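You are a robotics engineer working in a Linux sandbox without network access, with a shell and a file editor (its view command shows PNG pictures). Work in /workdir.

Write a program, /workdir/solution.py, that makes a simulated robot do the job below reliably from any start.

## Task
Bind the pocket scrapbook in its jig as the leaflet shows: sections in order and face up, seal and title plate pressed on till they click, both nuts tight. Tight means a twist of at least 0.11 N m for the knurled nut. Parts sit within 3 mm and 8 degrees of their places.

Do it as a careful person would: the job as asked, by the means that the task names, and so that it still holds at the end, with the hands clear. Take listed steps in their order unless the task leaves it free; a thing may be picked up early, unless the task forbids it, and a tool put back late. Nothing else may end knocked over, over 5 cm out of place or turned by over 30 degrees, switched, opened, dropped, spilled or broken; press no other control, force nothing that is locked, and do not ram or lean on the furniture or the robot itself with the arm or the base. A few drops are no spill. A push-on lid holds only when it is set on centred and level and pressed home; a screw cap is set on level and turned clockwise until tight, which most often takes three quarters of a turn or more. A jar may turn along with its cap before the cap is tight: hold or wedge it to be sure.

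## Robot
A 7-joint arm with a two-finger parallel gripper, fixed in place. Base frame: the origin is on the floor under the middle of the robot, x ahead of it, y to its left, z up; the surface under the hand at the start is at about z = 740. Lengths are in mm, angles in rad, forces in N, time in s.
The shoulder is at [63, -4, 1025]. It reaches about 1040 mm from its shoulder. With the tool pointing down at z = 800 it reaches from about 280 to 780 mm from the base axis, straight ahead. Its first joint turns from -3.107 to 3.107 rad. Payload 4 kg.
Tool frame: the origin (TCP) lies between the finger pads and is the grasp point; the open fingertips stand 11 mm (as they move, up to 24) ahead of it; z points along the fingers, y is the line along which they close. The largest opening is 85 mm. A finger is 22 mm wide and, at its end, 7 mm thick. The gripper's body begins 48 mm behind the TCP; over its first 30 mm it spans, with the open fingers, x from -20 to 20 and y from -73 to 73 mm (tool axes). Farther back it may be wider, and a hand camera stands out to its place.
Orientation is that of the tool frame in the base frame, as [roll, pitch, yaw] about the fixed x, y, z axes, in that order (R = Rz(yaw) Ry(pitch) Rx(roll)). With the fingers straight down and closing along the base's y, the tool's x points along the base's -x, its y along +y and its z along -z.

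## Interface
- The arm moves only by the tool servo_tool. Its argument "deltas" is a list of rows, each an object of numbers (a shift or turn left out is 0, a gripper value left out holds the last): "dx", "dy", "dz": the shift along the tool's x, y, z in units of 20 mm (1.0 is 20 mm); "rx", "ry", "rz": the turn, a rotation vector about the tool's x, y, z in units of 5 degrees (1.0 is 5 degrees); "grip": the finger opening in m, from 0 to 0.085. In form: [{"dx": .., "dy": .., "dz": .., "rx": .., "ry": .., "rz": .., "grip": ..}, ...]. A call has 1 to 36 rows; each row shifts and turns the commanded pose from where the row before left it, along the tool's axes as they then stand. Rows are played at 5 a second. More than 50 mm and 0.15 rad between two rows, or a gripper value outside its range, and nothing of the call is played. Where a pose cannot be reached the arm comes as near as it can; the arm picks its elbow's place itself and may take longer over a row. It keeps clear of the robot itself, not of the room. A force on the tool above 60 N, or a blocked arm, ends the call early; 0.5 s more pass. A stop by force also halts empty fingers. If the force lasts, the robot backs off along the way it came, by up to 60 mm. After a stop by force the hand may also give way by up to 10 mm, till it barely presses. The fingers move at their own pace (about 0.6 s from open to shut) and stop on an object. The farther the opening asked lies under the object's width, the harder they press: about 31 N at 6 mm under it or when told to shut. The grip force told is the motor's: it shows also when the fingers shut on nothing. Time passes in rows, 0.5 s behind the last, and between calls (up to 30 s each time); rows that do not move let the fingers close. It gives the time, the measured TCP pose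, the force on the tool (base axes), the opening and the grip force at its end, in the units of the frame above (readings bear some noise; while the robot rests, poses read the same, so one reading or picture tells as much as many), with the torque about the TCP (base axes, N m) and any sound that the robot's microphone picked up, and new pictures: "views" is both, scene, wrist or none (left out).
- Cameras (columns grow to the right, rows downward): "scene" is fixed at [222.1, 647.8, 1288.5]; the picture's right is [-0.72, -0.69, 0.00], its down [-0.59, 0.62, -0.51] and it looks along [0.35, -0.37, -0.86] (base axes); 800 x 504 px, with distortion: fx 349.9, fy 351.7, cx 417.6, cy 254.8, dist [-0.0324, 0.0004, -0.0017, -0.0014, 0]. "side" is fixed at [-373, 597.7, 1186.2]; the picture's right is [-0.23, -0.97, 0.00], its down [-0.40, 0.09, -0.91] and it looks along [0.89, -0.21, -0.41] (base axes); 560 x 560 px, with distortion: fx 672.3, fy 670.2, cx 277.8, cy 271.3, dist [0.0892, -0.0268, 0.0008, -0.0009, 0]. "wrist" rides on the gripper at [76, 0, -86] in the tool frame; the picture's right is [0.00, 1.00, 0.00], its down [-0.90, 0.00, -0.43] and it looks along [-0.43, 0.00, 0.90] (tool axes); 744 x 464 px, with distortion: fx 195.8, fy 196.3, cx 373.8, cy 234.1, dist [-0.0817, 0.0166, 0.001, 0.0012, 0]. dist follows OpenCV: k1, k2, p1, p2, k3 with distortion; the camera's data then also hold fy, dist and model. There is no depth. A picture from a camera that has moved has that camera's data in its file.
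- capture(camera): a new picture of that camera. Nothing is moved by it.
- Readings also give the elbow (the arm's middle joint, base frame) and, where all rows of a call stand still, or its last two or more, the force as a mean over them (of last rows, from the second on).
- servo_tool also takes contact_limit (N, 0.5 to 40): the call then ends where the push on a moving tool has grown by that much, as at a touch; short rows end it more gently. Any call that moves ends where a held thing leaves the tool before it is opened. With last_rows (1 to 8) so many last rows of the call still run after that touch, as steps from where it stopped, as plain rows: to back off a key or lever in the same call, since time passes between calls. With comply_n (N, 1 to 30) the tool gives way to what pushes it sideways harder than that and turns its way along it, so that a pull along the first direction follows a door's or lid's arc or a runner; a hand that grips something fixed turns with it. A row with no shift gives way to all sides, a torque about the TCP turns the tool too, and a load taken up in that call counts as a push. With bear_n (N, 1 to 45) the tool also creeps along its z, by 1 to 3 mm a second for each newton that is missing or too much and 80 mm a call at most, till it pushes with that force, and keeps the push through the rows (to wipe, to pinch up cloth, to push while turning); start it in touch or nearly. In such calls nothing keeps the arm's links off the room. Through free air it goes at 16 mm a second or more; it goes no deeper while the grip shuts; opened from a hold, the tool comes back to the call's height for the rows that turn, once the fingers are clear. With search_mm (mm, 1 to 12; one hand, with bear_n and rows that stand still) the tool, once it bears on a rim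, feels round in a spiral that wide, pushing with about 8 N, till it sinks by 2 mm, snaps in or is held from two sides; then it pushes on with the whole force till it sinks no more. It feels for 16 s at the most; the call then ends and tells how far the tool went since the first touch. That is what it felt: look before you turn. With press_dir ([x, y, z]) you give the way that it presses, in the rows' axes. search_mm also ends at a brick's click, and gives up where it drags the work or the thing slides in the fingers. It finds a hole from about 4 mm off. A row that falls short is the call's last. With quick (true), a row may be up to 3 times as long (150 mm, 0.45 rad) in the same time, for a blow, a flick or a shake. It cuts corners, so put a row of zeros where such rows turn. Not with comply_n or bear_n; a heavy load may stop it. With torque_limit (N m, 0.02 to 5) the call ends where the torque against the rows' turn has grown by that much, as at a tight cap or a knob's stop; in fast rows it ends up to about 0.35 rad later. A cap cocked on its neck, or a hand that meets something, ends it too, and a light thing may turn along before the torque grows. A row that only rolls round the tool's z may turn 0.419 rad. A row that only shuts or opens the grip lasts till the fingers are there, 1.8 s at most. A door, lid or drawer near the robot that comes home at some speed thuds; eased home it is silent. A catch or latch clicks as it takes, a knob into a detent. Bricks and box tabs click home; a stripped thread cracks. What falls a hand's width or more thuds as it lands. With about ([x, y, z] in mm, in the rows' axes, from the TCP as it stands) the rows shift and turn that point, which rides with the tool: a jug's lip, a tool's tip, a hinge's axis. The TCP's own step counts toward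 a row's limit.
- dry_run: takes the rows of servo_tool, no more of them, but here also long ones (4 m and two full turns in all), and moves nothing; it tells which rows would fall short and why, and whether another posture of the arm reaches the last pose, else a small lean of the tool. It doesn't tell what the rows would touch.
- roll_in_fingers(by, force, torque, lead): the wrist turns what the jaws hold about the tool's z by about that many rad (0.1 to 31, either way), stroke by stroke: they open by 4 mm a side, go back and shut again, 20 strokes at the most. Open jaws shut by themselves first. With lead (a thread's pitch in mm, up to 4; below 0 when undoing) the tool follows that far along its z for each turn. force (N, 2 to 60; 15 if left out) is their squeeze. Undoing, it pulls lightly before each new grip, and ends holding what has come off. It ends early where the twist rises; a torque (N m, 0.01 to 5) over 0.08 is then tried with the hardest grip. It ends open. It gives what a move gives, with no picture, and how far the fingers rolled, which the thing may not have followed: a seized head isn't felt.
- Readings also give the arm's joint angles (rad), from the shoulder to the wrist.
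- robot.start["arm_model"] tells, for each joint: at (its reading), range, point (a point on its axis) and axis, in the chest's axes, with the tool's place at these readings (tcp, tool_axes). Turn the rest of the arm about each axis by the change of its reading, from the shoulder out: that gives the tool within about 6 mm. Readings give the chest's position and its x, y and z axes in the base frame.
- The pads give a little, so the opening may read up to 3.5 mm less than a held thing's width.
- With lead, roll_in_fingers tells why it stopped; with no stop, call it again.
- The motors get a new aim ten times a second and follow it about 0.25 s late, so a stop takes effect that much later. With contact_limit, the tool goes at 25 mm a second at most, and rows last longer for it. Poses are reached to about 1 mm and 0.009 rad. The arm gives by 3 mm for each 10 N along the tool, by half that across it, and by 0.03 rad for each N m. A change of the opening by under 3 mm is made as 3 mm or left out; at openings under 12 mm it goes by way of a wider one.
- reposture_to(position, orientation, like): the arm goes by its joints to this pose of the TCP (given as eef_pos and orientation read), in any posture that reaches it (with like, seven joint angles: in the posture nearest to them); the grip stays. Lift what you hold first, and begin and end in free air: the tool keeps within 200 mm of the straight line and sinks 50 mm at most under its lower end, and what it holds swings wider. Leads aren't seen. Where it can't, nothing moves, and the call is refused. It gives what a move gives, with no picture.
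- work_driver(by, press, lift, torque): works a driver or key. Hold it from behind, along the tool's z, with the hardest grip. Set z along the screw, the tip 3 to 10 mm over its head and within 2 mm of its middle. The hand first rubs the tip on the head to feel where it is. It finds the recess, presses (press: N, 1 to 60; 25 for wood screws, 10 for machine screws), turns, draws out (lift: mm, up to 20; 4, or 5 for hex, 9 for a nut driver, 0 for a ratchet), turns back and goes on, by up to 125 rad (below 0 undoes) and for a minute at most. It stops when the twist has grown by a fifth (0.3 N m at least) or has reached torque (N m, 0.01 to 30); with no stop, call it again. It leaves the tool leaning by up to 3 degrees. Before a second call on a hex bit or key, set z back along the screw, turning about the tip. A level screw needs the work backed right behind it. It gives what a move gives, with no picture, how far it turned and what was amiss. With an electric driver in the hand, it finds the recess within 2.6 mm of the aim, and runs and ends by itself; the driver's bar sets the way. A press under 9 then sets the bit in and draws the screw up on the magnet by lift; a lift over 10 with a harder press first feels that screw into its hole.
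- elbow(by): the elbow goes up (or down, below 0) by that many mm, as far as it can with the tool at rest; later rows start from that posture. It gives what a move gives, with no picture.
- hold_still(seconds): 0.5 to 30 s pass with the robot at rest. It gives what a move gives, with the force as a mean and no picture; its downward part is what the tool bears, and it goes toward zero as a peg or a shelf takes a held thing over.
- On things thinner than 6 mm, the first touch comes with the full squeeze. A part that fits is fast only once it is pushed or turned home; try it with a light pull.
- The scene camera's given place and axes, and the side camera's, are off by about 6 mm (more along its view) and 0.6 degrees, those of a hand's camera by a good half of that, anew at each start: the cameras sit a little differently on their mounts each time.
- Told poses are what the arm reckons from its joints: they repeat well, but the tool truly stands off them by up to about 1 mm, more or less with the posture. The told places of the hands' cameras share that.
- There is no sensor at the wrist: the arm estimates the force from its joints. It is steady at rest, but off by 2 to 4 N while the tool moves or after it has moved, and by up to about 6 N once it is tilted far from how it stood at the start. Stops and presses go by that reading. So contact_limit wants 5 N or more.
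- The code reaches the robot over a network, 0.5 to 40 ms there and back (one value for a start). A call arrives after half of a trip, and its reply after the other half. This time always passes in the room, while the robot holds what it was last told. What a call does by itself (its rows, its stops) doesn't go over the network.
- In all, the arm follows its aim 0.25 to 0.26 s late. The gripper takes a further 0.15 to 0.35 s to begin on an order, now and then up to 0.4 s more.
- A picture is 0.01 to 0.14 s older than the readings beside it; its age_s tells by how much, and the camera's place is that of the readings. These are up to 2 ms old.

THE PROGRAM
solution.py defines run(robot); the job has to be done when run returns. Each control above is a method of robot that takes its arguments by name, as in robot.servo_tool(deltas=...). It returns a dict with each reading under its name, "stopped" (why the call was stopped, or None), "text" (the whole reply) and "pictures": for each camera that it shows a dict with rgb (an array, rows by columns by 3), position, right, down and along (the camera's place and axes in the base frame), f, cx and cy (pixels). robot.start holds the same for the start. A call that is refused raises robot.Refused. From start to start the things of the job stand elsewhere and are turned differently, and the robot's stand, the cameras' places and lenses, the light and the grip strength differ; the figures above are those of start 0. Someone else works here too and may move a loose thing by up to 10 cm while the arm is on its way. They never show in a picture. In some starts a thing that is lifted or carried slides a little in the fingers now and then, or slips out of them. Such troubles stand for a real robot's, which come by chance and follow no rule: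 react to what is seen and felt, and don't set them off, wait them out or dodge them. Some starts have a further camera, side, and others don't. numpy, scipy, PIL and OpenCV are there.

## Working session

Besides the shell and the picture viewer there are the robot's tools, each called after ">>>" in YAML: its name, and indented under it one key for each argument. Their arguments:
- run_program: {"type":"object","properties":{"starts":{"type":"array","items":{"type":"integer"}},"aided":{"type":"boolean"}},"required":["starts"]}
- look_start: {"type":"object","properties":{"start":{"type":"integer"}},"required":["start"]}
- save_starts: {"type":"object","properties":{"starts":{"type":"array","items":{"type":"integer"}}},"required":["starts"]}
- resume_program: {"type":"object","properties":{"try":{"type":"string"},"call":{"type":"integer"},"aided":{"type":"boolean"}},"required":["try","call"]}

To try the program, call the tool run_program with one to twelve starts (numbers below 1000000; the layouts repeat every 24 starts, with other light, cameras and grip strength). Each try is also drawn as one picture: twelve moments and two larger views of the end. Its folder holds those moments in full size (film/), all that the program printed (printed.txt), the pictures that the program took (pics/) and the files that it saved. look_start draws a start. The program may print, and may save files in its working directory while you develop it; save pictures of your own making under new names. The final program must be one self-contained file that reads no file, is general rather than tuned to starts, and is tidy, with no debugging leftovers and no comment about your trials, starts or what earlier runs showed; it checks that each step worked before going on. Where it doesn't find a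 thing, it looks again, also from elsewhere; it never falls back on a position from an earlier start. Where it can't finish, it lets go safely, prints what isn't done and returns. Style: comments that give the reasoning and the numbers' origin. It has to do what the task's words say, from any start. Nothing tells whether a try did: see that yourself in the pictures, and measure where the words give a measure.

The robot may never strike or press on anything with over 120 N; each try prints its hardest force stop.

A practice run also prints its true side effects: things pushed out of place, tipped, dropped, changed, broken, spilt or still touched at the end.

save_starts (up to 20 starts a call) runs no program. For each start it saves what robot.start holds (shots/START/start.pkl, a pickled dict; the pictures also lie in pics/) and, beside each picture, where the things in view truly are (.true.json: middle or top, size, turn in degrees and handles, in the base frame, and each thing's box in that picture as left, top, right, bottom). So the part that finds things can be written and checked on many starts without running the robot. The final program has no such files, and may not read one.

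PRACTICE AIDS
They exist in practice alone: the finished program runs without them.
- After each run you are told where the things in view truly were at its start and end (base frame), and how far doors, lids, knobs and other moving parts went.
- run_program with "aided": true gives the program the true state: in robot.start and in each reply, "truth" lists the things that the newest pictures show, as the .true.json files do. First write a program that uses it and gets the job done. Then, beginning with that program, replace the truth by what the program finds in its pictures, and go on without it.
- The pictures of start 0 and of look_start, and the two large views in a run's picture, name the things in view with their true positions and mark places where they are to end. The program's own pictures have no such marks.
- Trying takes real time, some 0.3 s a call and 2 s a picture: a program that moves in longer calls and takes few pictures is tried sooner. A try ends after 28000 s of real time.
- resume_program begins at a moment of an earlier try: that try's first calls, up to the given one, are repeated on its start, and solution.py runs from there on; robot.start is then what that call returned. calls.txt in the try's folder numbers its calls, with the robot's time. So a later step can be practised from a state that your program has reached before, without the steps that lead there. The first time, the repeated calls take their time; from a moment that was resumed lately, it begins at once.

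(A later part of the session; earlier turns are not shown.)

```bash
cd /workdir; cat src/40_book.py src/50_stock.py src/57_grasp.py
```

```text
# ---------------------------------------------------------------- the book in its jig

class Book:
    """pose is the middle of the back cover's underside; it has 0.6 mm of play in the jig."""

    def __init__(self, pose):
        self.pose = pose
        self.layers = []  # what lies on the posts, from the back cover up
        self.emblems = []
        self.nuts = []  # the posts that have one

    @property
    def top(self):
        return sum(part.thick for part in self.layers)

    def stand_at(self, pose):
        self.pose = Pose.level(at_height(pose.p, JIG_TOP), pose.yaw)

    def seat(self, part):
        """Where the part goes next."""
        place = POSTS[len(self.nuts), :2] if part is NUT else part.place
        return self.pose @ Pose((*place, self.top + part.thick))

    def height_at(self, points, margin=0.0):
        """The top of the jig or the book, widened by margin, under each point; 0 beside them."""
        x, y, _ = np.moveaxis(self.pose.local(points), -1, 0)
        wide, long = np.abs(x) - margin, np.abs(y) - margin
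        tops = [JIG_TOP * ((wide < 50) & (long < 75)),
                (JIG_TOP + BRACKET_HEIGHT) * ((wide < 37) & (long < 63) & (np.abs(y) + margin > 36))]
        if self.layers:
            boards = sum(part.thick for part in self.layers if part is not STRIP)
            tops.append((JIG_TOP + boards) * ((wide < 28) & (long < 54)))
            tops += [(JIG_TOP + boards + part.thick) * (np.abs(x - part.place[0]) < part.half[0] + margin)
                     * (np.abs(y - part.place[1]) < part.half[1] + margin)
                     for part in self.emblems + [STRIP] * (STRIP in self.layers)]
            tops += [(JIG_TOP + POST_HEIGHT) * (np.hypot(x - px, y - py) < margin + (8 if k < len(self.nuts) else 2.5))
                     for k, (px, py, _) in enumerate(POSTS)]
        return np.max(tops, 0)

    def shape(self, eye):
        """The posts count most; what lies on them, and the jig, may be half a millimetre off."""
        jig = jig_shape(eye)
        if not self.layers:
            return jig
        middles = jig.points.mean(1)
        sight = (eye - middles) / (eye[2] - middles[:, 2:])
        passing = middles + sight * (np.linspace(6, max(self.top, 6), 8)[:, None, None] - middles[:, 2:])
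        hidden = ((np.abs(passing[..., 0]) < 29) & (np.abs(passing[..., 1]) < 55)).any(0)
        outlines = [jig.only(~hidden).moved(0, 0.15), posts_shape(eye, self.top + 1, POST_HEIGHT - 5)]
        for layer in range(len(self.layers) - 1 - (self.layers[-1] is STRIP), len(self.layers)):
            part = self.layers[layer]
            origin = np.array([*part.place, sum(p.thick for p in self.layers[:layer + 1])])
            rim = part.board(eye - origin) if part is BACK else rectangle(part.half).upper_rim(eye - origin)
            outlines.append(rim.moved(origin, 0.4))
        return joined(outlines)

    def fit(self, views, guess):
        return Fit(views, self.shape, guess, (3, 3, 0.7, 0.001, 0.001, 0.05))

    def search(self, views):
        """The best fit within 200 mm of where it stood."""
        outlines = [(JIG_PLATE + JIG_BRACKETS if self.top < 15 else JIG_PLATE, 1.0)]
        outlines += [(rectangle(BACK.half), self.top)] * bool(self.layers)
        guesses, yaws = [self.pose], self.pose.yaw + half_turn(3) - math.pi / 2
        for view, (outline, height) in itertools.product(views, outlines):
            plan = Plan(view, at_height(self.pose.p, JIG_TOP + height), 270, 1.3)
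            guesses += [pose.at_height(JIG_TOP) for pose in plan.matches(outline, yaws, 0.2, 25, 4)]
        fits = [Fit(views, self.shape, guess, (5, 5, 0.7, 0.001, 0.001, 0.1), (8, 5, 3, 2, 1.5)) for guess in guesses]
        return max(fits, key=lambda fit: fit.support * min(fit.shown, 0.7))

    def on_posts(self, part, pose):
        """Whether the posts go through the holes of a board at this pose."""
        seat, own = self.seat(part), POSTS - (*part.place, 0)
        return all(level_gap(hole, post) < 3 for hole, post in zip(part.nearest(pose, seat)(own), seat(own)))

    def explains(self, part, pose, eye):
        """Whether what looks like a loose part at this pose, seen from eye, is rather the jig or the book."""
        under = self.height_at(pose.p, -3)
        if pose.p[2] < min(under, JIG_TOP + self.top) - 2:
            return True
        top = JIG_TOP + self.top
        if part in (NUT, TIPPED_NUT):
            sight = [self.pose.local(pose.along_sight(eye, z).p) for z in np.linspace(top, JIG_TOP + POST_HEIGHT, 4)]
            return any(level_gap(point, post) < 9 for point in sight for post in POSTS)
        return part in BOARDS and level_gap(pose.along_sight(eye, top).p, self.pose.p) < 8 and pose.p[2] < top + 2.5


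# ---------------------------------------------------------------- the loose parts on the table

def table_colour(view, jig):
    """The bare table's colour, which stands for the light and the camera's colour cast."""
    rgb, seen, _ = view.plan(Pose(at_height(jig.p, TABLE), jig.R), (380, 170), 2.0)
    rgb = cv2.GaussianBlur(rgb, (0, 0), 1)
    rough = cv2.GaussianBlur(np.abs(cv2.Laplacian(rgb.mean(-1), cv2.CV_32F)), (0, 0), 2)
    high, low = rgb.max(-1), rgb.min(-1)
    return np.median(rgb[seen & (high < 235) & (low > 0.68 * high) & (rough < np.percentile(rough[seen], 40))], 0)


def looks(view, pose, table):
    """What tells the boards apart, and how far this picture can be trusted with it (0 to 1).

    Pale paper burns out in full light, so only the shadiest third of the margin and of the page is used.
    """
    rgb, seen, points = view.plan(pose, (24, 49), 1.0)
    x, y, _ = np.moveaxis(pose.local(points), -1, 0)
    margin, page = seen & (x < -13) & (np.abs(np.abs(y) - 35) > 6), seen & (x > -8)
    if margin.sum() < 150 or page.sum() < 600:
        return np.zeros(len(LOOKS_SPREAD)), 0.0
    colour = np.log((np.clip(rgb, 0, 255) + 8) / (table + 8)).astype(np.float32)

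    def blurred(region, mm):
        mask = np.repeat(region[..., None], 3, -1).astype(np.float32)
        return cv2.GaussianBlur(colour * mask, (0, 0), mm) / (cv2.GaussianBlur(mask, (0, 0), mm) + 1e-6)

    def shadiest(region, mm):
        light = blurred(region, mm).mean(-1)
        return region & (light <= np.percentile(light[region], 35))

    shady_margin, shady_page = shadiest(margin, 2), shadiest(page, 10)
    paper = np.median(colour[shady_margin], 0)
    printing = (colour - blurred(page, 4))[shady_page]
    strength = np.sqrt((printing ** 2).mean()) + 0.002
    ink, hues = printing.mean(1) / strength, (printing[:, ::2] - printing[:, 1:2]) / strength
    features = np.r_[paper[::2] - paper[1], paper.mean(), hues.std(0), ink @ hues / len(ink),
                     (ink ** 3).mean() / (ink.std() + 0.01) ** 3, math.log(strength)]
    white = (rgb[shady_page].min(-1) > 240).mean()
    clipped = np.mean([(rgb[region].max(-1) > 250).mean() for region in (shady_margin, shady_page)])
    near = min(1.0, 200 / np.linalg.norm(view.camera.p - pose.p))
    return features, (1 - white) * (1 - 0.7 * clipped) * near ** 2


# Each board's looks run from the first row, in shade, to the second, in glare. Columns: the paper's red and blue
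# against its green, and its lightness; how much the print varies in red and blue; how these go with its darkness;
# how sparse the print is, and how strong. All but the sparseness stem from logarithms of the colours.
LOOKS = np.array([
    [(0.06, 0.03, -0.26, 0.43, 0.18, -0.07, -0.05, -1.02, -2.29),  # road map
     (0.03, 0.10, 0.47, 0.96, 0.30, -0.23, -0.17, -2.08, -3.33)],
    [(1.06, -0.37, -0.68, 0.72, 0.29, -0.62, 0.24, -0.42, -1.33),  # marbled
     (0.44, -0.11, 0.09, 0.73, 0.38, -0.60, 0.30, -0.82, -2.38)],
    [(-0.26, -0.26, -0.61, 0.58, 0.33, -0.15, 0.24, -1.69, -2.67),  # ledger
     (-0.20, -0.11, 0.33, 1.33, 0.14, -0.81, 0.05, -2.02, -3.23)],
    [(0.23, -1.25, -0.38, 0.13, 0.71, -0.10, 0.51, -1.33, -1.73),  # bus ticket
     (-0.03, -0.08, 0.40, 0.35, 0.47, -0.26, 0.42, -1.44, -2.48)],
    [(0.29, 0.41, -0.78, 0.53, 0.42, 0.10, -0.27, -0.18, -1.76),  # postage
     (0.17, 0.33, 0.34, 0.68, 0.42, 0.51, -0.33, -1.29, -1.90)],
    [(0.12, -0.16, 0.01, 0.08, 0.17, -0.05, 0.13, -3.75, -2.52),  # music
     (0.01, 0.09, 0.38, 0.28, 0.82, -0.22, 0.63, -2.80, -2.00)],
    [(-0.48, 0.27, -0.39, 0.52, 0.25, 0.42, -0.17, -1.10, -2.00),  # blue patterned
     (-0.30, 0.13, 0.40, 1.21, 0.20, 0.85, -0.12, -1.63, -3.08)],
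    [(0.56, -0.92, -0.38, 0.59, 1.26, -0.15, 0.36, -3.59, -1.84),  # moth
     (0.08, -0.20, 0.25, 0.32, 0.61, -0.20, 0.21, -3.68, -2.05)],
    [(0.10, -0.06, -1.06, 0.21, 0.26, -0.05, 0.10, -1.58, -2.54),  # dictionary
     (0.05, 0.05, 0.20, 0.11, 0.12, -0.02, 0.01, -2.17, -3.06)],
    [(0.44, 0.11, -0.12, 0.42, 0.46, -0.12, 0.28, -2.86, -2.40),  # shell
     (0.02, 0.11, 0.44, 0.57, 0.53, -0.49, 0.38, -3.09, -2.84)],
    [(-0.23, -0.10, -1.27, 0.12, 0.23, -0.05, 0.20, -0.85, -1.58),  # front cover
     (-0.20, -0.08, -0.78, 0.21, 0.67, -0.19, 0.55, -1.17, -1.42)],
])
LOOKS_SPREAD = np.array((0.04, 0.05, 0.29, 0.06, 0.08, 0.05, 0.06, 0.51, 0.34))


def misfit(features):
    """For each board, how unlike it these looks are. One stray feature counts for little."""
    offset, span = (features - LOOKS[:, 0]) / LOOKS_SPREAD, (LOOKS[:, 1] - LOOKS[:, 0]) / LOOKS_SPREAD
    glare = np.clip((offset * span).sum(-1) / (span ** 2).sum(-1), -0.15, 1.15)
    return 3 * np.log1p((offset - glare[:, None] * span) ** 2 / 5).sum(-1)


MOST_DOUBT = 25.0  # true sightings stay under 20
CLEAR_LEAD = 12.0  # of a naming over the next best; good pictures give 15 to 60


class Track:
    """A thing seen on the table, and what all its pictures say."""

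    def __init__(self, pose):
        self.pose, self.quality = pose, 0.0
        self.strikes = 0  # close looks and grips that didn't bear it out
        # Until a picture shows its print, it is a poor likeness of every board.
        self.misfits, self.weight = np.full(len(BOARDS), 1.2), 0.1

    def learn(self, features, weight):
        # The best pictures count far more than the many from afar.
        self.misfits, self.weight = self.misfits + weight ** 2 * misfit(features), self.weight + weight ** 2

    def doubt(self, part):
        doubt = 20 * (1 - self.quality) + 5 * self.strikes
        if part in BOARDS:  # what it is more like some other board counts twice
            doubt += (2 * self.misfits[BOARDS.index(part)] - self.misfits.min()) / self.weight
        return doubt


class Stock:
    """The parts that still lie about. The boards share one list, and are told apart all together."""

    def __init__(self, book, table):
        self.book, self.table = book, table
        self.layout = book.pose  # where the jig stood at first, which tells where the table is free
        self.boards = []
        self.others = {part: [] for part in (BACK, PLATE, SEAL, STRIP, NUT, TIPPED_NUT)}
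        self.last_seen = {}  # the poses of parts that are no longer where they were
        self.handled = set()  # parts that the jaws have closed on
        self.bare = []  # free points of the table
        self.slots = []  # poses on the racks' rails at which boards were seen
        self.tray = []  # the top of the emblems' tray, once that is seen

    def tracks(self, part):
        return self.others.get(part, self.boards)

    def note(self, view, part, centre, half, rests):
        """Searches a picture for parts of this kind, and returns the tracks of those seen."""
        seen, eye = [], view.camera.p
        known = [track.pose for track in self.tracks(part) if level_gap(track.pose.p, centre) < 10]
        fits = part.sightings(view, centre, half, rests, known, part in self.last_seen)
        for fit in part.distinct([fit for fit in fits if self.possible(part, fit.pose, eye)], eye):
            features, weight = looks(view, fit.pose, self.table) if part in BOARDS else (None, 0.0)

            def same(track):
                contrary = weight and weight * (misfit(features)[track.misfits.argmin()] - misfit(features).min())
                return (level_gap(track.pose.p, fit.pose.p) < min(part.half) and track not in seen
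                        and (alike(track.pose, fit.pose, 6, 0.1) or contrary < 4))

            track = next(filter(same, self.tracks(part)), None)
            if track is None:
                track = Track(self.last_seen.get(part, self.layout))
                self.tracks(part).append(track)
            track.pose, track.quality = part.nearest(fit.pose, track.pose), max(track.quality, fit.quality)
            if weight:
                track.learn(features, weight * fit.quality)
            seen.append(track)
        return seen

    def possible(self, part, pose, eye):
        """Only the book is high enough to prop a part up far over the racks."""
        propped = self.book.height_at(pose.p, max(part.half)) > 0
        highest = JIG_TOP + POST_HEIGHT + 15 if propped else RAILS + 25
        return TABLE - 5 < pose.p[2] < highest and not self.book.explains(part, pose, eye)

    def doubts(self, part):
        """The wanted parts of this kind, and a row of doubts for each: about every track, then about having none."""
        wanted = [board for board in BOARDS if board not in self.book.layers] if part in BOARDS else [part]
        rows = [[track.doubt(p) for track in self.tracks(part)] + [MOST_DOUBT] * len(wanted) for p in wanted]
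        return wanted, np.array(rows, ndmin=2)

    def named(self, part):
        """The track of each part of this kind that has one."""
        tracks, (wanted, doubts) = self.tracks(part), self.doubts(part)
        return {p: tracks[column] for p, column in zip(wanted, linear_sum_assignment(doubts)[1]) if column < len(tracks)}

    def unclear(self):
        """The tracks that would get other names, or lose theirs, at little cost."""
        doubts, tracks = self.doubts(BOARDS[0])[1], set()
        rows, columns = linear_sum_assignment(doubts)
        for row, column in zip(rows, columns):
            changed = doubts.copy()
            changed[row, column if column < len(self.boards) else slice(len(self.boards), None)] = 1e3
            others = linear_sum_assignment(changed)[1]
            if changed[rows, others].sum() - doubts[rows, columns].sum() < CLEAR_LEAD or column >= len(self.boards):
                tracks.update(columns[columns != others], others[columns != others])
        return [track for k, track in enumerate(self.boards) if k in tracks]

    def likeliest(self, part):
        return self.named(part).get(part)

    def lying(self):
        """All parts that are known to lie about, with their tracks."""
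        return [*self.named(BOARDS[0]).items(), *((part, t) for part, tracks in self.others.items() for t in tracks)]

    def blocks(self, without):
        """The tops of the racks, the tray and all parts but one track, as poses and half sizes."""
        floors = [(slot.at_height(RACK_FLOOR), (44, 60)) for slot in self.slots]
        rails = [((slot @ Pose((0, y, 0))).at_height(RAILS), (44, 3)) for slot in self.slots for y in (-36, 36)]
        return floors + rails + self.tray + [(t.pose, part.half) for part, t in self.lying() if t is not without]

    def put(self, part, track, pose):
        track.pose = pose
        self.tracks(part).append(track)

    def forget(self, part, track):
        self.tracks(part).remove(track)

    def note_rest(self, part, pose):
        """A part that lies as it was laid out tells where its rails or its tray are."""
        if part in self.last_seen or pose.tilt > 0.02 or abs(pose.p[2] - part.thick - RAILS) > 1.5:
            return
        if part is PLATE:  # the seal lies beside it, the same way up
            self.others[SEAL] = [Track(pose @ Pose((-64, 0, SEAL.thick - PLATE.thick)))]
            self.tray = [((pose @ Pose((-32, 0, 0))).at_height(TRAY), (50, 23))]
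        elif part in BOARDS + [BACK] and all(level_gap(slot.p, pose.p) > 40 for slot in self.slots):
            self.slots.append(Pose.level(pose.p, pose.yaw))

    def note_bare(self, view):
        """Notes points of the table, between the racks' front and back, with room for a board."""
        plan = Plan(view, at_height(view.camera.p, TABLE), 480, 2.0)
        hue = np.log(cv2.GaussianBlur(np.maximum(plan.rgb, 0), (0, 0), 1.5) + 8) - np.log(self.table + 8)
        bare = plan.seen & (plan.steepness < 0.05) & (np.ptp(hue, axis=-1) < 0.2)
        room = plan.step * cv2.distanceTransform(np.pad(bare, 1).astype(np.uint8), cv2.DIST_L2, 5)[1:-1, 1:-1]
        # A wall beyond the table's rim is as plain as the table, but doesn't join up with what lies round the racks.
        patches = cv2.connectedComponents((room > 3).astype(np.uint8))[1]
        table_top = np.isin(patches, patches[(room > 3) & (np.abs(self.layout.local(plan.points)[..., 0]) < 330)])
        points = plan.points[::10, ::10][(table_top & (room > 64))[::10, ::10]]
        self.bare += [point for point in points if np.all(np.abs(self.layout.local(point)[:2]) < (560, 130))]


# ---------------------------------------------------------------- choosing a grasp

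FINGER_HALF = 11.0
PITCHES = either_way(3, 6, *range(10, 51, 5))
LEAST_COVER = 1.2  # mm of a part's edge that the pads need
# What is known to be free, in the jig's frame: the racks end about 330 mm to either side, the table some way
# beyond, and the leaflet leans back from about 170 mm behind the jig.
FREE_SIDE, FREE_BACK = 410.0, 170.0


@functools.cache
def hand_points(opening):
    """Points all over the hand, a few mm apart, in the tool frame: gripper, camera housing and wrist."""
    wrist = np.array([48 * heading(k * math.pi / 4) + z * UP for k in range(8) for z in (-110, -310)])
    hulls = hand_hulls(opening) + [box_corners((50, 100), (-25, 25), (-75, -130)), wrist]
    points = np.vstack([(hull[:, None] * share + hull * (1 - share)).reshape(-1, 3)
                        for hull in hulls for share in np.linspace(0, 0.5, 5)])
    return points[np.unique(np.round(points / 4), axis=0, return_index=True)[1]]


@functools.cache
def tip_points(opening):
    across = np.array([0, 4, 7.5]) + opening / 2
    return box_corners(np.linspace(-FINGER_HALF, FINGER_HALF, 7), np.r_[across, -across], (fingertip(opening),))


class Relief:
    """A map of the heights round a point: all that is known to lie there but one track, widened by a cell."""

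    CELL, CELLS = 1.5, 170

    def __init__(self, stock, centre, without=None):
        steps = np.arange(-self.CELLS, self.CELLS + 1) * self.CELL
        points = box_corners(steps + centre[0], steps + centre[1], (JIG_TOP,))
        tops = [stock.book.height_at(points)]
        tops += [box_height(pose, half, points) for pose, half in stock.blocks(without) if level_gap(pose.p, centre) < 300]
        self.heights = cv2.dilate(np.maximum(np.max(tops, 0), TABLE).reshape(len(steps), -1), np.ones((3, 3)))
        self.corner = points[0, :2]

    def at(self, points):
        cells = np.clip(np.round((points[..., :2] - self.corner) / self.CELL).astype(int), 0, 2 * self.CELLS)
        return self.heights[cells[..., 0], cells[..., 1]]

    def depth(self, points):
        """How deep (mm) the deepest of these points lies in something; below 0 if all are clear."""
        return (self.at(points) - points[..., 2]).max()


class Grasp:
    """A way to hold a part. tool is the tool's pose in the part's frame.

    A pitch (about the line on which the jaws close) or a roll leans the hand back toward the robot, for parts
    that an upright hand can't reach, or away from what a part leans on.
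    """

    def __init__(self, part, side, pitch, roll, shift, slack):
        pitched = downward(side) @ turn((0, math.radians(pitch), 0))
        R = pitched @ turn((math.radians(roll), 0, 0))
        higher, corner = part.width / 2 * abs(R[2, 1]), FINGER_HALF * abs(pitched[2, 0])
        depth = max(part.thick - part.tips, higher + 4 - part.stands)
        # Leaning fingers meet the part with their lowest corner, so they go on till that is at its middle.
        tip = np.array([*part.grip_at, -depth]) + shift * heading(side) + FINGER_HALF * at_height(pitched[:, 2], 0)
        self.part, self.side = part, side
        self.width = part.width * math.cos(math.radians(roll))
        self.opening = min(round(self.width + 2 * slack), 85)
        self.tool = Pose(tip - R[:, 2] * fingertip(self.width), R)
        self.way_out = UP - 0.5 * at_height(R[:, 2], 0)
        self.cover = part.stands + depth - higher + 0.75 * corner  # how much of the edge the higher pad has
        self.stroke = part.stands + depth + higher + corner  # from where the lower one clears the part
        self.room = 0.0  # under the fingertips, once they are shut
        self.upright = abs(pitch) <= part.most_pitch and abs(roll) <= part.most_roll and abs(shift) <= part.most_shift

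    def over(self, pose, height=0.0, back=0.0):
        """The tool's pose on its way in to a part at pose; back draws the camera more nearly over the part."""
        return pose @ self.tool.shifted(height * self.way_out - back * self.upright * heading(self.side))

    def way_in(self, pose):
        far = ((80, 64), (50, 26)) if self.part.small else ((75, 35), (50, 17))
        return [self.over(pose, height, back) for height, back in (*far, (30, 0), (15, 0), (0, 0))]

    def keep_clear(self, pose, relief):
        """Takes the part higher up where the fingertips would meet something."""
        tips = self.over(pose)(np.vstack([tip_points(self.opening), tip_points(round(self.width))]))
        room = -relief.depth(tips)
        if self.part.small:  # whatever it lies on is likely to be wider
            room = min(room, pose.local(tips)[:, 2].min() + self.part.thick)
        lift = max(0.5 - room, 0.0)
        self.tool, self.cover, self.room = self.tool.shifted(lift * UP), self.cover - lift, room + lift

    def spin_for(self, seat):
        """The seat, turned as the part allows, that suits the wrist best; None if the hand can't get there."""
        seats = [seat.spun(spin) for spin in self.part.spins]
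        seats = [s for s in seats if self.upright and in_reach(self.over(s)) and in_reach(self.over(s, 50))]
        return min(seats, key=lambda s: abs(stance(self.over(s))[0]), default=None)


def crowding(tools, opening, point, stock):
    """How far (mm) the hand stands out of the space known to be free, when it works at this point."""
    points, at = hand_points(opening), stock.layout.local(point)
    hand = np.vstack([stock.layout.local(tool(points)) for tool in tools])
    height = hand[:, 2] + JIG_TOP - TABLE
    beside = np.abs(hand[:, 0]).max() - max(FREE_SIDE, abs(at[0]) + 25)
    behind = (hand[:, 1] - 0.5 * height).max() - max(FREE_BACK, at[1] + 15)
    low = RAILS + 15 - TABLE - height[np.tile(points[:, 2] < -40, len(tools))].min()  # the body over the racks
    return max(beside, 0) + max(behind, 0) + 10 * max(low, 0)


def choose_grasp(part, pose, stock, relief, failed=(), most=150.0):
    """The easiest grasp on a part at pose, best one that can take it straight to the book; None if there is none.

    Costs are in degrees of pitch, up to most. failed holds tool poses that came to nothing; their like is avoided.
    """
    rolls = [roll for roll in part.rolls if abs(roll) <= part.most_level_roll + math.degrees(pose.tilt)]
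    choices = [(abs(pitch) + 3 * abs(roll) + shift ** 2 / 100 + 3 * (part.slack - slack), side, pitch, roll, shift, slack)
               for side, pitch, roll, shift, slack
               in itertools.product(part.sides, PITCHES, rolls, part.shifts, (part.slack, 2.5))]
    chosen, least = None, most
    for cost, *choice in sorted(choices):
        if cost >= least:
            break
        grasp = Grasp(part, *choice)
        if not in_reach(grasp.over(pose)):
            continue
        grasp.keep_clear(pose, relief)
        tool = grasp.over(pose)
        if grasp.cover < LEAST_COVER + 0.5 or not in_reach(grasp.over(pose, 25)):
            continue
        cost += abs(stance(tool)[0]) + 15 * max(3.8 - grasp.cover, 0)
        cost += 25 * (grasp.spin_for(stock.book.seat(part)) is None)  # it would have to be set down and taken again
        cost += sum(20 * ramp(level_gap(tool.p, f.p) / 20 + np.linalg.norm(turn_vector(f.R.T @ tool.R)), 1, 0)
                    for f in failed)
        if cost >= least:
            continue
        way = grasp.way_in(pose)
        cost += crowding(way[::4], grasp.opening, pose.p, stock)
        if cost < least and relief.depth(np.vstack([step(hand_points(grasp.opening)) for step in way])) < 0.5:
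            chosen, least = grasp, cost
    return chosen
```

```bash
cd /workdir; sed -n 1,370p src/60_job.py
```

```text
# ---------------------------------------------------------------- the job

OVER_POSTS = JIG_TOP + POST_HEIGHT + 14  # the height at which the empty fingers cross the table
CARRY_HEIGHT = JIG_TOP + BRACKET_HEIGHT + 7  # only the book stands higher, and a part that slips out falls flat
# Places for the TCP in the jig's frame. From 150 mm up the camera shows 300 mm to either side, and from 110 mm
# before the TCP to 185 mm behind it.
RACK_LOOKOUTS = [(-215, -120, 150), (-215, 10, 150), (215, 10, 150), (215, -120, 150)]
LOOKOUTS = [(0, -130, 150), (0, 50, 150), (-270, 50, 160), (-290, -130, 160), (250, -130, 150), (250, 50, 150),
            (0, -60, 230), (-300, -40, 230)]
# From lower down the hand shades what the light burns out.
LOW_LOOKOUTS = [(x, y, 105) for y, way in ((-190, 1), (-70, -1), (50, 1)) for x in range(-340, 341, 136)[::way]]
FIRST_LOOK = {BACK: (-215, -120, 0), PLATE: (0, -130, 0), SEAL: (0, -130, 0)}  # where the kit lays them out
# Sideways shifts (mm) for further tries at a seat, a little under the 1.3 mm that the posts' cones take up.
NUDGES = [(0, 0, 0), (0, 0, 0), (1.1, 0, 0), (-1.1, 0, 0), (0, 1.1, 0), (0, -1.1, 0)]
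NUT_TORQUE = 0.17  # N m; half as much again as tight
NUT_PITCH, NUT_ENTRY = 1.0, 4.0  # mm a turn, and how far a nut drops over the cone before its thread takes


class Job:
    def __init__(self, robot):
        self.arm = Arm(robot)
        self.book = self.stock = None
        self.grasp = self.track = None  # the grasp in use, and what was known of the held part
        self.held = self.seen = None  # that part's pose in the tool frame, and its pose as the camera shows it
        self.spin = 0.0  # of its seat
        self.failed = []  # tool poses at which the part in work couldn't be taken
        self.book_views = []

    # ------------------------------------------------------------ getting about

    def travel(self, goal, **options):
        """With empty fingers: up, across above the posts, and down."""
        tips = box_corners((-FINGER_HALF, FINGER_HALF), (-45, 45), (fingertip(0),))
        corners = [pose.shifted(max(OVER_POSTS - pose(tips)[:, 2].min(), 0) * UP) for pose in (self.arm.aim, goal)]
        self.arm.move(*corners, goal, **options)

    def lowest(self, tool):
        """The least height of the TCP at which the hand and its load pass this place."""
        points = tool(np.vstack([hand_points(round(self.arm.opening)), self.held(self.grasp.part.underside())]))
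        floor = np.maximum(self.book.height_at(points, 4) + 5, CARRY_HEIGHT)
        return tool.p[2] + (floor - points[:, 2]).max()

    def low_way(self, start, goals):
        """The corners of the lowest way through the goals, which rises and falls in steps."""
        floor = min(start.p[2], goals[-1].p[2])
        corners = [start.at_height(max(self.lowest(start), floor))]
        for goal in goals:
            poses = [corners[-1]] + between(corners[-1], goal, 4.0)
            for before, after in zip(poses, poses[1:]):
                old, new = corners[-1].p[2], max(self.lowest(after), floor)
                if abs(new - old) > 2:
                    corners += [(before if new > old else after).at_height(z) for z in (old, new)]
            corners.append(goal.at_height(corners[-1].p[2]))
        return corners

    def carry(self, goal):
        """Takes the held part to the goal low over the table, and rather round the book's foot than over it."""
        start, book = self.arm.aim, self.book.pose
        left, right = (Pose(book((x, -135, 0)), goal.R) for x in (-105, 105))
        ways = [self.low_way(start, [*detour, goal]) for detour in ([], [left], [right], [left, right], [right, left])]

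        def cost(way):
            low = min(pose.p[2] for pose in way)
            return sum(level_gap(a.p, b.p) * (1 + a.p[2] - low) for a, b in zip(way, way[1:]))

        # The arm cuts a corner unless it rests there.
        self.arm.move(*(pose for pose in min(ways, key=cost) for _ in range(2)), goal, step=25)

    def look_from(self, place):
        layout = self.stock.layout if self.stock else self.book.pose
        self.travel(Pose(layout(place), downward(layout.yaw + math.pi / 2)), grip=0)
        return self.arm.look()

    def look_closely(self, point, offset=(0, 0, 0)):
        """A picture from 190 mm up with the camera over the point, so that the fingers hide nothing."""
        x, y, z = self.stock.layout.local(point) + offset
        return self.look_from((x, min(y - 70, 90), max(z, 0) + 100))

    # ------------------------------------------------------------ finding the jig

    def jig_guesses(self, views):
        """Likely poses of the jig, best first. Its y points away from the robot, as the leaflet shows it."""
        fits = []
        for view in views:
            plan = Plan(view, at_height(view.camera.p, JIG_TOP + BRACKET_HEIGHT), 650, 2.0)
            flat = JIG_BRACKETS + JIG_PLATE
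            fits += [(plan.score(flat, pose), pose) for pose in plan.matches(flat, half_turn(4), 0.3, 40, 3)]
        poses = [Pose.level(at_height(pose.p, JIG_TOP), pose.yaw) for _, pose in sorted(fits, key=lambda f: -f[0])]
        return [pose.spun(math.pi * (pose.local(SHOULDER)[1] > 0)) for pose in poses
                if 300 < level_gap(pose.p, SHOULDER) < REACH]

    def find_jig(self):
        arm = self.arm
        pictures = arm.robot.start["pictures"]
        views = [View(pictures["scene"]), arm.look()]
        arm.straighten()  # it may start with the elbow swung out, or a joint near its end
        home = arm.aim
        for roll in (None, 0.0, 1.6, -1.6):
            if roll is not None:
                self.travel(Pose(home.p, downward(bearing(home.p - SHOULDER) + roll)))
                views = [arm.look()]
            for guess in self.jig_guesses(views)[:2]:
                self.book = Book(guess)
                high = self.look_from((0, -60, 200))
                for pose in self.jig_guesses([high])[:1]:
                    if self.calibrate(pose, high):
                        self.stock = Stock(self.book, table_colour(high, self.book.pose))
                        self.stock.note_bare(high)
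                        return
        raise Setback("the jig is not in sight")

    def calibrate(self, guess, high):
        """Pictures of the jig from several sides and heights give both its pose and the camera's true mount."""
        fit = Fit([high], jig_shape, guess, (10, 10, 15, 0.002, 0.002, 0.1), (8, 5, 3, 2, 1.5))
        if fit.support < 0.5:
            return False
        away, views = bearing(guess.p - SHOULDER), [high]
        for degrees, height in ((90, 105), (30, 105), (-30, 105), (-90, 105), (-90, 40), (30, 40)):
            self.travel(Pose(guess.p + height * UP, downward(away + math.radians(degrees))), grip=70 * (height < 50))
            views.append(self.arm.look())
        fit = Fit(views, jig_shape, guess, (10, 10, 0.1, 0.002, 0.002, 0.1), (12, 8, 5, 3, 2, 1.5), np.zeros(6))
        if fit.support < 0.5:
            return False
        self.arm.mount, self.book_views = fit.mount, views[-2:]
        self.book.stand_at(fit.pose)
        return True

    # ------------------------------------------------------------ finding parts

    def rests(self, part):
        """The heights that a part may lie on."""
        rests = [TABLE, RAILS] if part is not BACK else [TABLE + 1, RAILS, RAILS + 10]  # it may lie aslant
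        if part in self.stock.last_seen and level_gap(self.stock.last_seen[part].p, self.book.pose.p) < 130:
            rests += list(np.arange(JIG_TOP + self.book.top, JIG_TOP - 5, -12))
            rests += [JIG_TOP + (self.book.top + POST_HEIGHT) / 2] * (not part.small)  # propped on the posts
        return rests

    def survey_boards(self):
        """Sees every board from close by, and again from other sides while it isn't clear which is which."""
        stock = self.stock
        for place in RACK_LOOKOUTS:
            view = self.look_from(place)
            stock.note(view, BOARDS[0], view.camera.p, 260, [RAILS])
            stock.note_bare(view)
        tracks = stock.named(BOARDS[0]).values()
        for offset in ((0, 0, 0), (-30, 25, 0), (30, 25, 0), (0, 55, 0)):  # the hand's shadow moves along
            for track in sorted(tracks, key=lambda track: -stock.layout.local(track.pose.p)[0]):
                view = self.look_closely(track.pose.p, offset)
                track.strikes += track not in stock.note(view, BOARDS[0], track.pose.p, 130, [RAILS])
            tracks = stock.unclear()
        view = self.look_from(LOOKOUTS[0])
        stock.note(view, PLATE, stock.layout(FIRST_LOOK[PLATE]), 100, [RAILS])
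        for part, track in [*stock.named(BOARDS[0]).items(), *stock.named(PLATE).items()]:
            stock.note_rest(part, track.pose)

    def find(self, part):
        """The part's track. If there is none, looks round where it was last, then all over the table."""
        stock = self.stock
        if part in stock.last_seen and not stock.likeliest(part):
            near = stock.last_seen[part].p
            stock.note(self.look_closely(near), part, near, 170, self.rests(part))
        start = stock.last_seen[part].p if part in stock.last_seen else stock.layout(FIRST_LOOK.get(part, (0, 50, 0)))
        for place in sorted(LOOKOUTS, key=lambda place: level_gap(stock.layout(place), start) + 3 * place[2]) + LOW_LOOKOUTS:
            if stock.likeliest(part):
                break
            view = self.look_from(place)
            stock.note(view, part, view.camera.p, 1.8 * min(place[2], 160), self.rests(part))
        track = stock.likeliest(part)
        if track is None:
            raise Missing(f"the {part.name} is not in sight")
        return track

    # ------------------------------------------------------------ taking and setting down

    def plan(self, part, track):
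        """A grasp for the part; None if there is none, or if three have failed where it lies."""
        relief = Relief(self.stock, track.pose.p, track)
        return choose_grasp(part, track.pose, self.stock, relief, self.failed) if len(self.failed) < 3 else None

    def close_in(self, part):
        """Comes to 30 mm over the part with a grasp for it. It is looked at anew, for it may have been moved."""
        arm, stock = self.arm, self.stock
        for _ in range(10):
            track = self.find(part)
            planned, grasp = track.pose, self.plan(part, track)
            if grasp:
                self.travel(grasp.way_in(planned)[0], grip=grasp.opening)
            views = [arm.look() if grasp else self.look_closely(planned.p)]
            if track not in stock.note(views[0], part, planned.p, 130, [planned.p[2] - part.thick]):
                stock.forget(part, track)
                stock.last_seen.setdefault(part, planned)
                self.failed += [grasp.over(planned)] if grasp else []  # if it is still there, from another side
                continue
            if stock.likeliest(part) is not track or not alike(track.pose, planned, 6, 0.12):
                continue
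            if grasp:
                arm.move(grasp.over(track.pose, 30))
            views.append(arm.look() if grasp else self.look_closely(planned.p, (45, 20, -15)))
            fit = part.locate(views, track.pose)
            track.pose = fit.pose
            if part in BOARDS:
                track.learn(*looks(views[1], fit.pose, stock.table))
            track.strikes += max(fit.quality, fit.edges_alone) < part.least
            if max(fit.quality, fit.edges_alone) < part.least or stock.likeliest(part) is not track:
                continue
            final = self.plan(part, track)
            if not final:
                self.drag(part, track)
                continue
            if not grasp or not alike(final.over(fit.pose), grasp.over(fit.pose), 25, 0.3):
                self.travel(final.way_in(fit.pose)[0], grip=final.opening)
            arm.move(final.over(fit.pose, 30), grip=final.opening)
            return track, final
        raise Missing(f"found no way to take the {part.name}")

    def reach_down(self, track, grasp):
        """Lowers the open fingers round the part. False if they land on something too high for a grip."""
        arm, part = self.arm, grasp.part
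        arm.settle(grasp.over(track.pose, grasp.stroke + 8), within=0.8)
        growth = fingertip(grasp.width) - fingertip(grasp.opening)  # the fingers reach farther as they shut
        # Pictures tell heights only to 3 mm, so fingertips that have to end just over something feel for it.
        beyond = 7 if part.small else (growth + 3) * (grasp.cover < 6)
        if isinstance(part, Emblem) and part not in self.stock.handled:
            beyond = 0  # its stand is narrower than itself
        touched = arm.feel(grasp.over(track.pose, -beyond), step=3 if beyond else 5)
        height = track.pose.local(arm.pose.p)[2] - grasp.tool.p[2] + growth  # at which shut fingers would touch
        if part.small:
            if touched and height + grasp.room > 4.5:
                return False
            track.pose = track.pose.shifted(touched * (height + grasp.room) * UP)
            arm.move(grasp.over(track.pose))
        elif touched:
            if grasp.cover - height - 0.5 < LEAST_COVER:
                return False
            arm.move(grasp.over(track.pose, height + 0.5))
        return True

    def take(self, part):
        arm, stock = self.arm, self.stock
        for _ in range(8):
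            track, grasp = self.close_in(part)
            self.failed.append(grasp.over(track.pose))
            if self.reach_down(track, grasp):
                arm.grip(grasp.width - 10)
                if grasp.width - 3.5 < arm.opening < part.width + 2:
                    break
                arm.grip(grasp.opening)
            arm.move(grasp.over(track.pose, 40), step=15)
        else:
            track.strikes += 1
            raise Setback(f"the fingers don't get round the {part.name}")
        self.failed.clear()
        self.grasp, self.track, self.held = grasp, track, arm.pose.inverse() @ track.pose
        self.held.p[1] = grasp.tool.inverse().p[1]  # the jaws centre it
        self.seen = self.held
        stock.forget(part, track)
        if part not in stock.handled:
            stock.note_rest(part, track.pose)
        stock.handled.add(part)
        self.check_hold(first=True)
        arm.move(arm.aim.at_height(max(self.lowest(arm.aim), arm.aim.p[2] + 10)), step=10)

    def holding(self):
        return self.grasp is not None and self.arm.opening > self.grasp.width - 6

    def check_hold(self, first=False):
        """Sees how the part sits in the fingers. True if it has slid along them or turned between them."""
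        arm, part = self.arm, self.grasp.part
        if not self.holding():
            raise Setback(f"the {part.name} has left the fingers")
        view, before = arm.look(), arm.pose @ self.seen
        steady = part.fit([view], before, JUST_GRIPPED if first else UNMOVED, NEARBY[not first:])
        moved = part.in_jaws(view, before, self.grasp.side)
        fit = moved if moved.support > steady.support + 0.15 else steady
        if fit.support < 0.4:
            raise Setback(f"the {part.name} sits askew in the fingers")
        if first or fit is moved:
            seen = arm.pose.inverse() @ fit.pose
            # The camera sees a held part from the side. A small one was better seen from above, before the grip.
            if fit is moved or not part.small:
                self.held = seen @ self.seen.inverse() @ self.held
            self.seen = seen
        return not alike(fit.pose, before, 1.5, 0.03)

    def tool_for(self, pose):
        return pose @ self.held.inverse()

    def let_go(self):
        opening, self.grasp = self.grasp.opening, None
        self.arm.grip(opening)

    def spare_places(self):
        """Level poses for the held part with nothing near them: on the racks first, and the nearest first."""
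        part, stock = self.grasp.part, self.stock
        rest = RAILS if part.half[1] > 40 else RACK_FLOOR  # the rails lie 36 mm either side of a board's middle
        racks = [slot.at_height(rest + part.thick) for slot in stock.slots]
        table = [Pose.level(at_height(point, TABLE + part.thick), stock.layout.yaw) for point in stock.bare]
        taken = [track.pose.p for _, track in stock.lying()]
        for poses in (racks, table):
            for pose in sorted(poses, key=lambda pose: level_gap(pose.p, self.arm.pose.p)):
                if (all(level_gap(pose.p, point) > 75 for point in taken)
                        and not self.book.height_at(pose(part.underside()), 20).any()):
                    yield pose

    def put_down(self, pose):
        arm, tool = self.arm, self.tool_for(pose)
        self.carry(tool.at_height(max(self.lowest(tool), tool.p[2] + 5)))
        arm.feel(tool.shifted(-4 * UP), step=4)
        self.let_go()
        arm.rise(30)

    def set_aside(self):
        """Sets the held part down, best where an upright hand can take it to the book."""
        part, stock = self.grasp.part, self.stock
        spins = (0.0, math.pi) if len(part.spins) <= 2 else part.spins[::3]
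        poses = (pose.spun(spin) for pose in self.spare_places() for spin in spins)
        poses = list(itertools.islice((pose for pose in poses if in_reach(self.tool_for(pose))
                                       and in_reach(self.tool_for(pose).shifted(30 * UP))), 150))
        # It may come to lie a little farther off than meant.
        farther = [pose.shifted(8 * unit(at_height(pose.p - SHOULDER, 0))) for pose in poses]
        handy = (pose for pose, far in zip(poses, farther) if choose_grasp(part, far, stock, Relief(stock, far.p), most=25))
        pose = next(handy, poses[0] if poses else self.track.pose)
        self.put_down(pose)
        stock.put(part, self.track, pose)

    def fits_book(self):
        """Finds the turn of the held part's seat that the wrist can reach. False if the grip doesn't allow any."""
        part, seat = self.grasp.part, self.book.seat(self.grasp.part)
        spun = self.grasp.spin_for(seat)
        if spun is None:
            return False
        self.spin, tool = spun.yaw - seat.yaw, self.tool_for(spun)
        tips = spun.local(tool((0, 0, fingertip(part.width))))[2] + part.thick
        leans = np.degrees(np.abs(stance(tool)[1][:2]))
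        return all(leans < (part.most_roll + 3, part.most_pitch + 4)) and (tips > -2 or not part.small)

    def fetch(self, part):
        """Gets the part into an upright hand, if need be by setting it down and taking it again."""
        for _ in range(3):
            if not self.grasp:
                self.take(part)
            if self.fits_book():
                return
            self.set_aside()
        raise Setback(f"found no grip on the {part.name} that fits into the book")

    def stand_up(self):
        """Sets a nut that lies on its side back on a face. From a lean of 33 degrees on it falls that way."""
        self.take(TIPPED_NUT)
        for place, flip in itertools.product(self.spare_places(), TIPPED_NUT.spins):
            leaning = Pose(place.p - 6 * UP, turn(UP * bearing(place.p - SHOULDER)) @ turn((0, -1.05, 0))).spun(flip)
            pose = leaning @ Pose(TIPPED_NUT.thick / 2 * UP)
            tool = self.tool_for(pose)
            if tool.R[2, 0] > 0 and in_reach(tool) and in_reach(tool.shifted(30 * UP)):  # the camera on top
                self.put_down(pose)
                self.stock.last_seen[NUT] = self.stock.last_seen[TIPPED_NUT] = place
                return
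        raise Setback("found no place to stand the nut up")

    def drag_ways(self, part, pose, relief):
        """The poses to which nothing stops the part from sliding, first those where it can be taken."""
        stock, under, others = self.stock, pose(part.underside()), []
        here = stock.layout.local(pose.p)[1]
        # Along the rails, which is across a board, it stays on them.
        for length, eighth in sorted(itertools.product((25, 50, 75, 100), range(8)), key=lambda w: w[0] + 70 * (w[1] % 4 > 0)):
            way = length * heading(pose.yaw + eighth * math.pi / 4)
            on_table = min(here - 15, -110) < stock.layout.local(pose.p + way)[1] < max(here + 15, 130)
            if on_table and relief.depth(under + np.linspace(0, way, 9)[:, None]) < max(relief.depth(under), 0) + 2:
```

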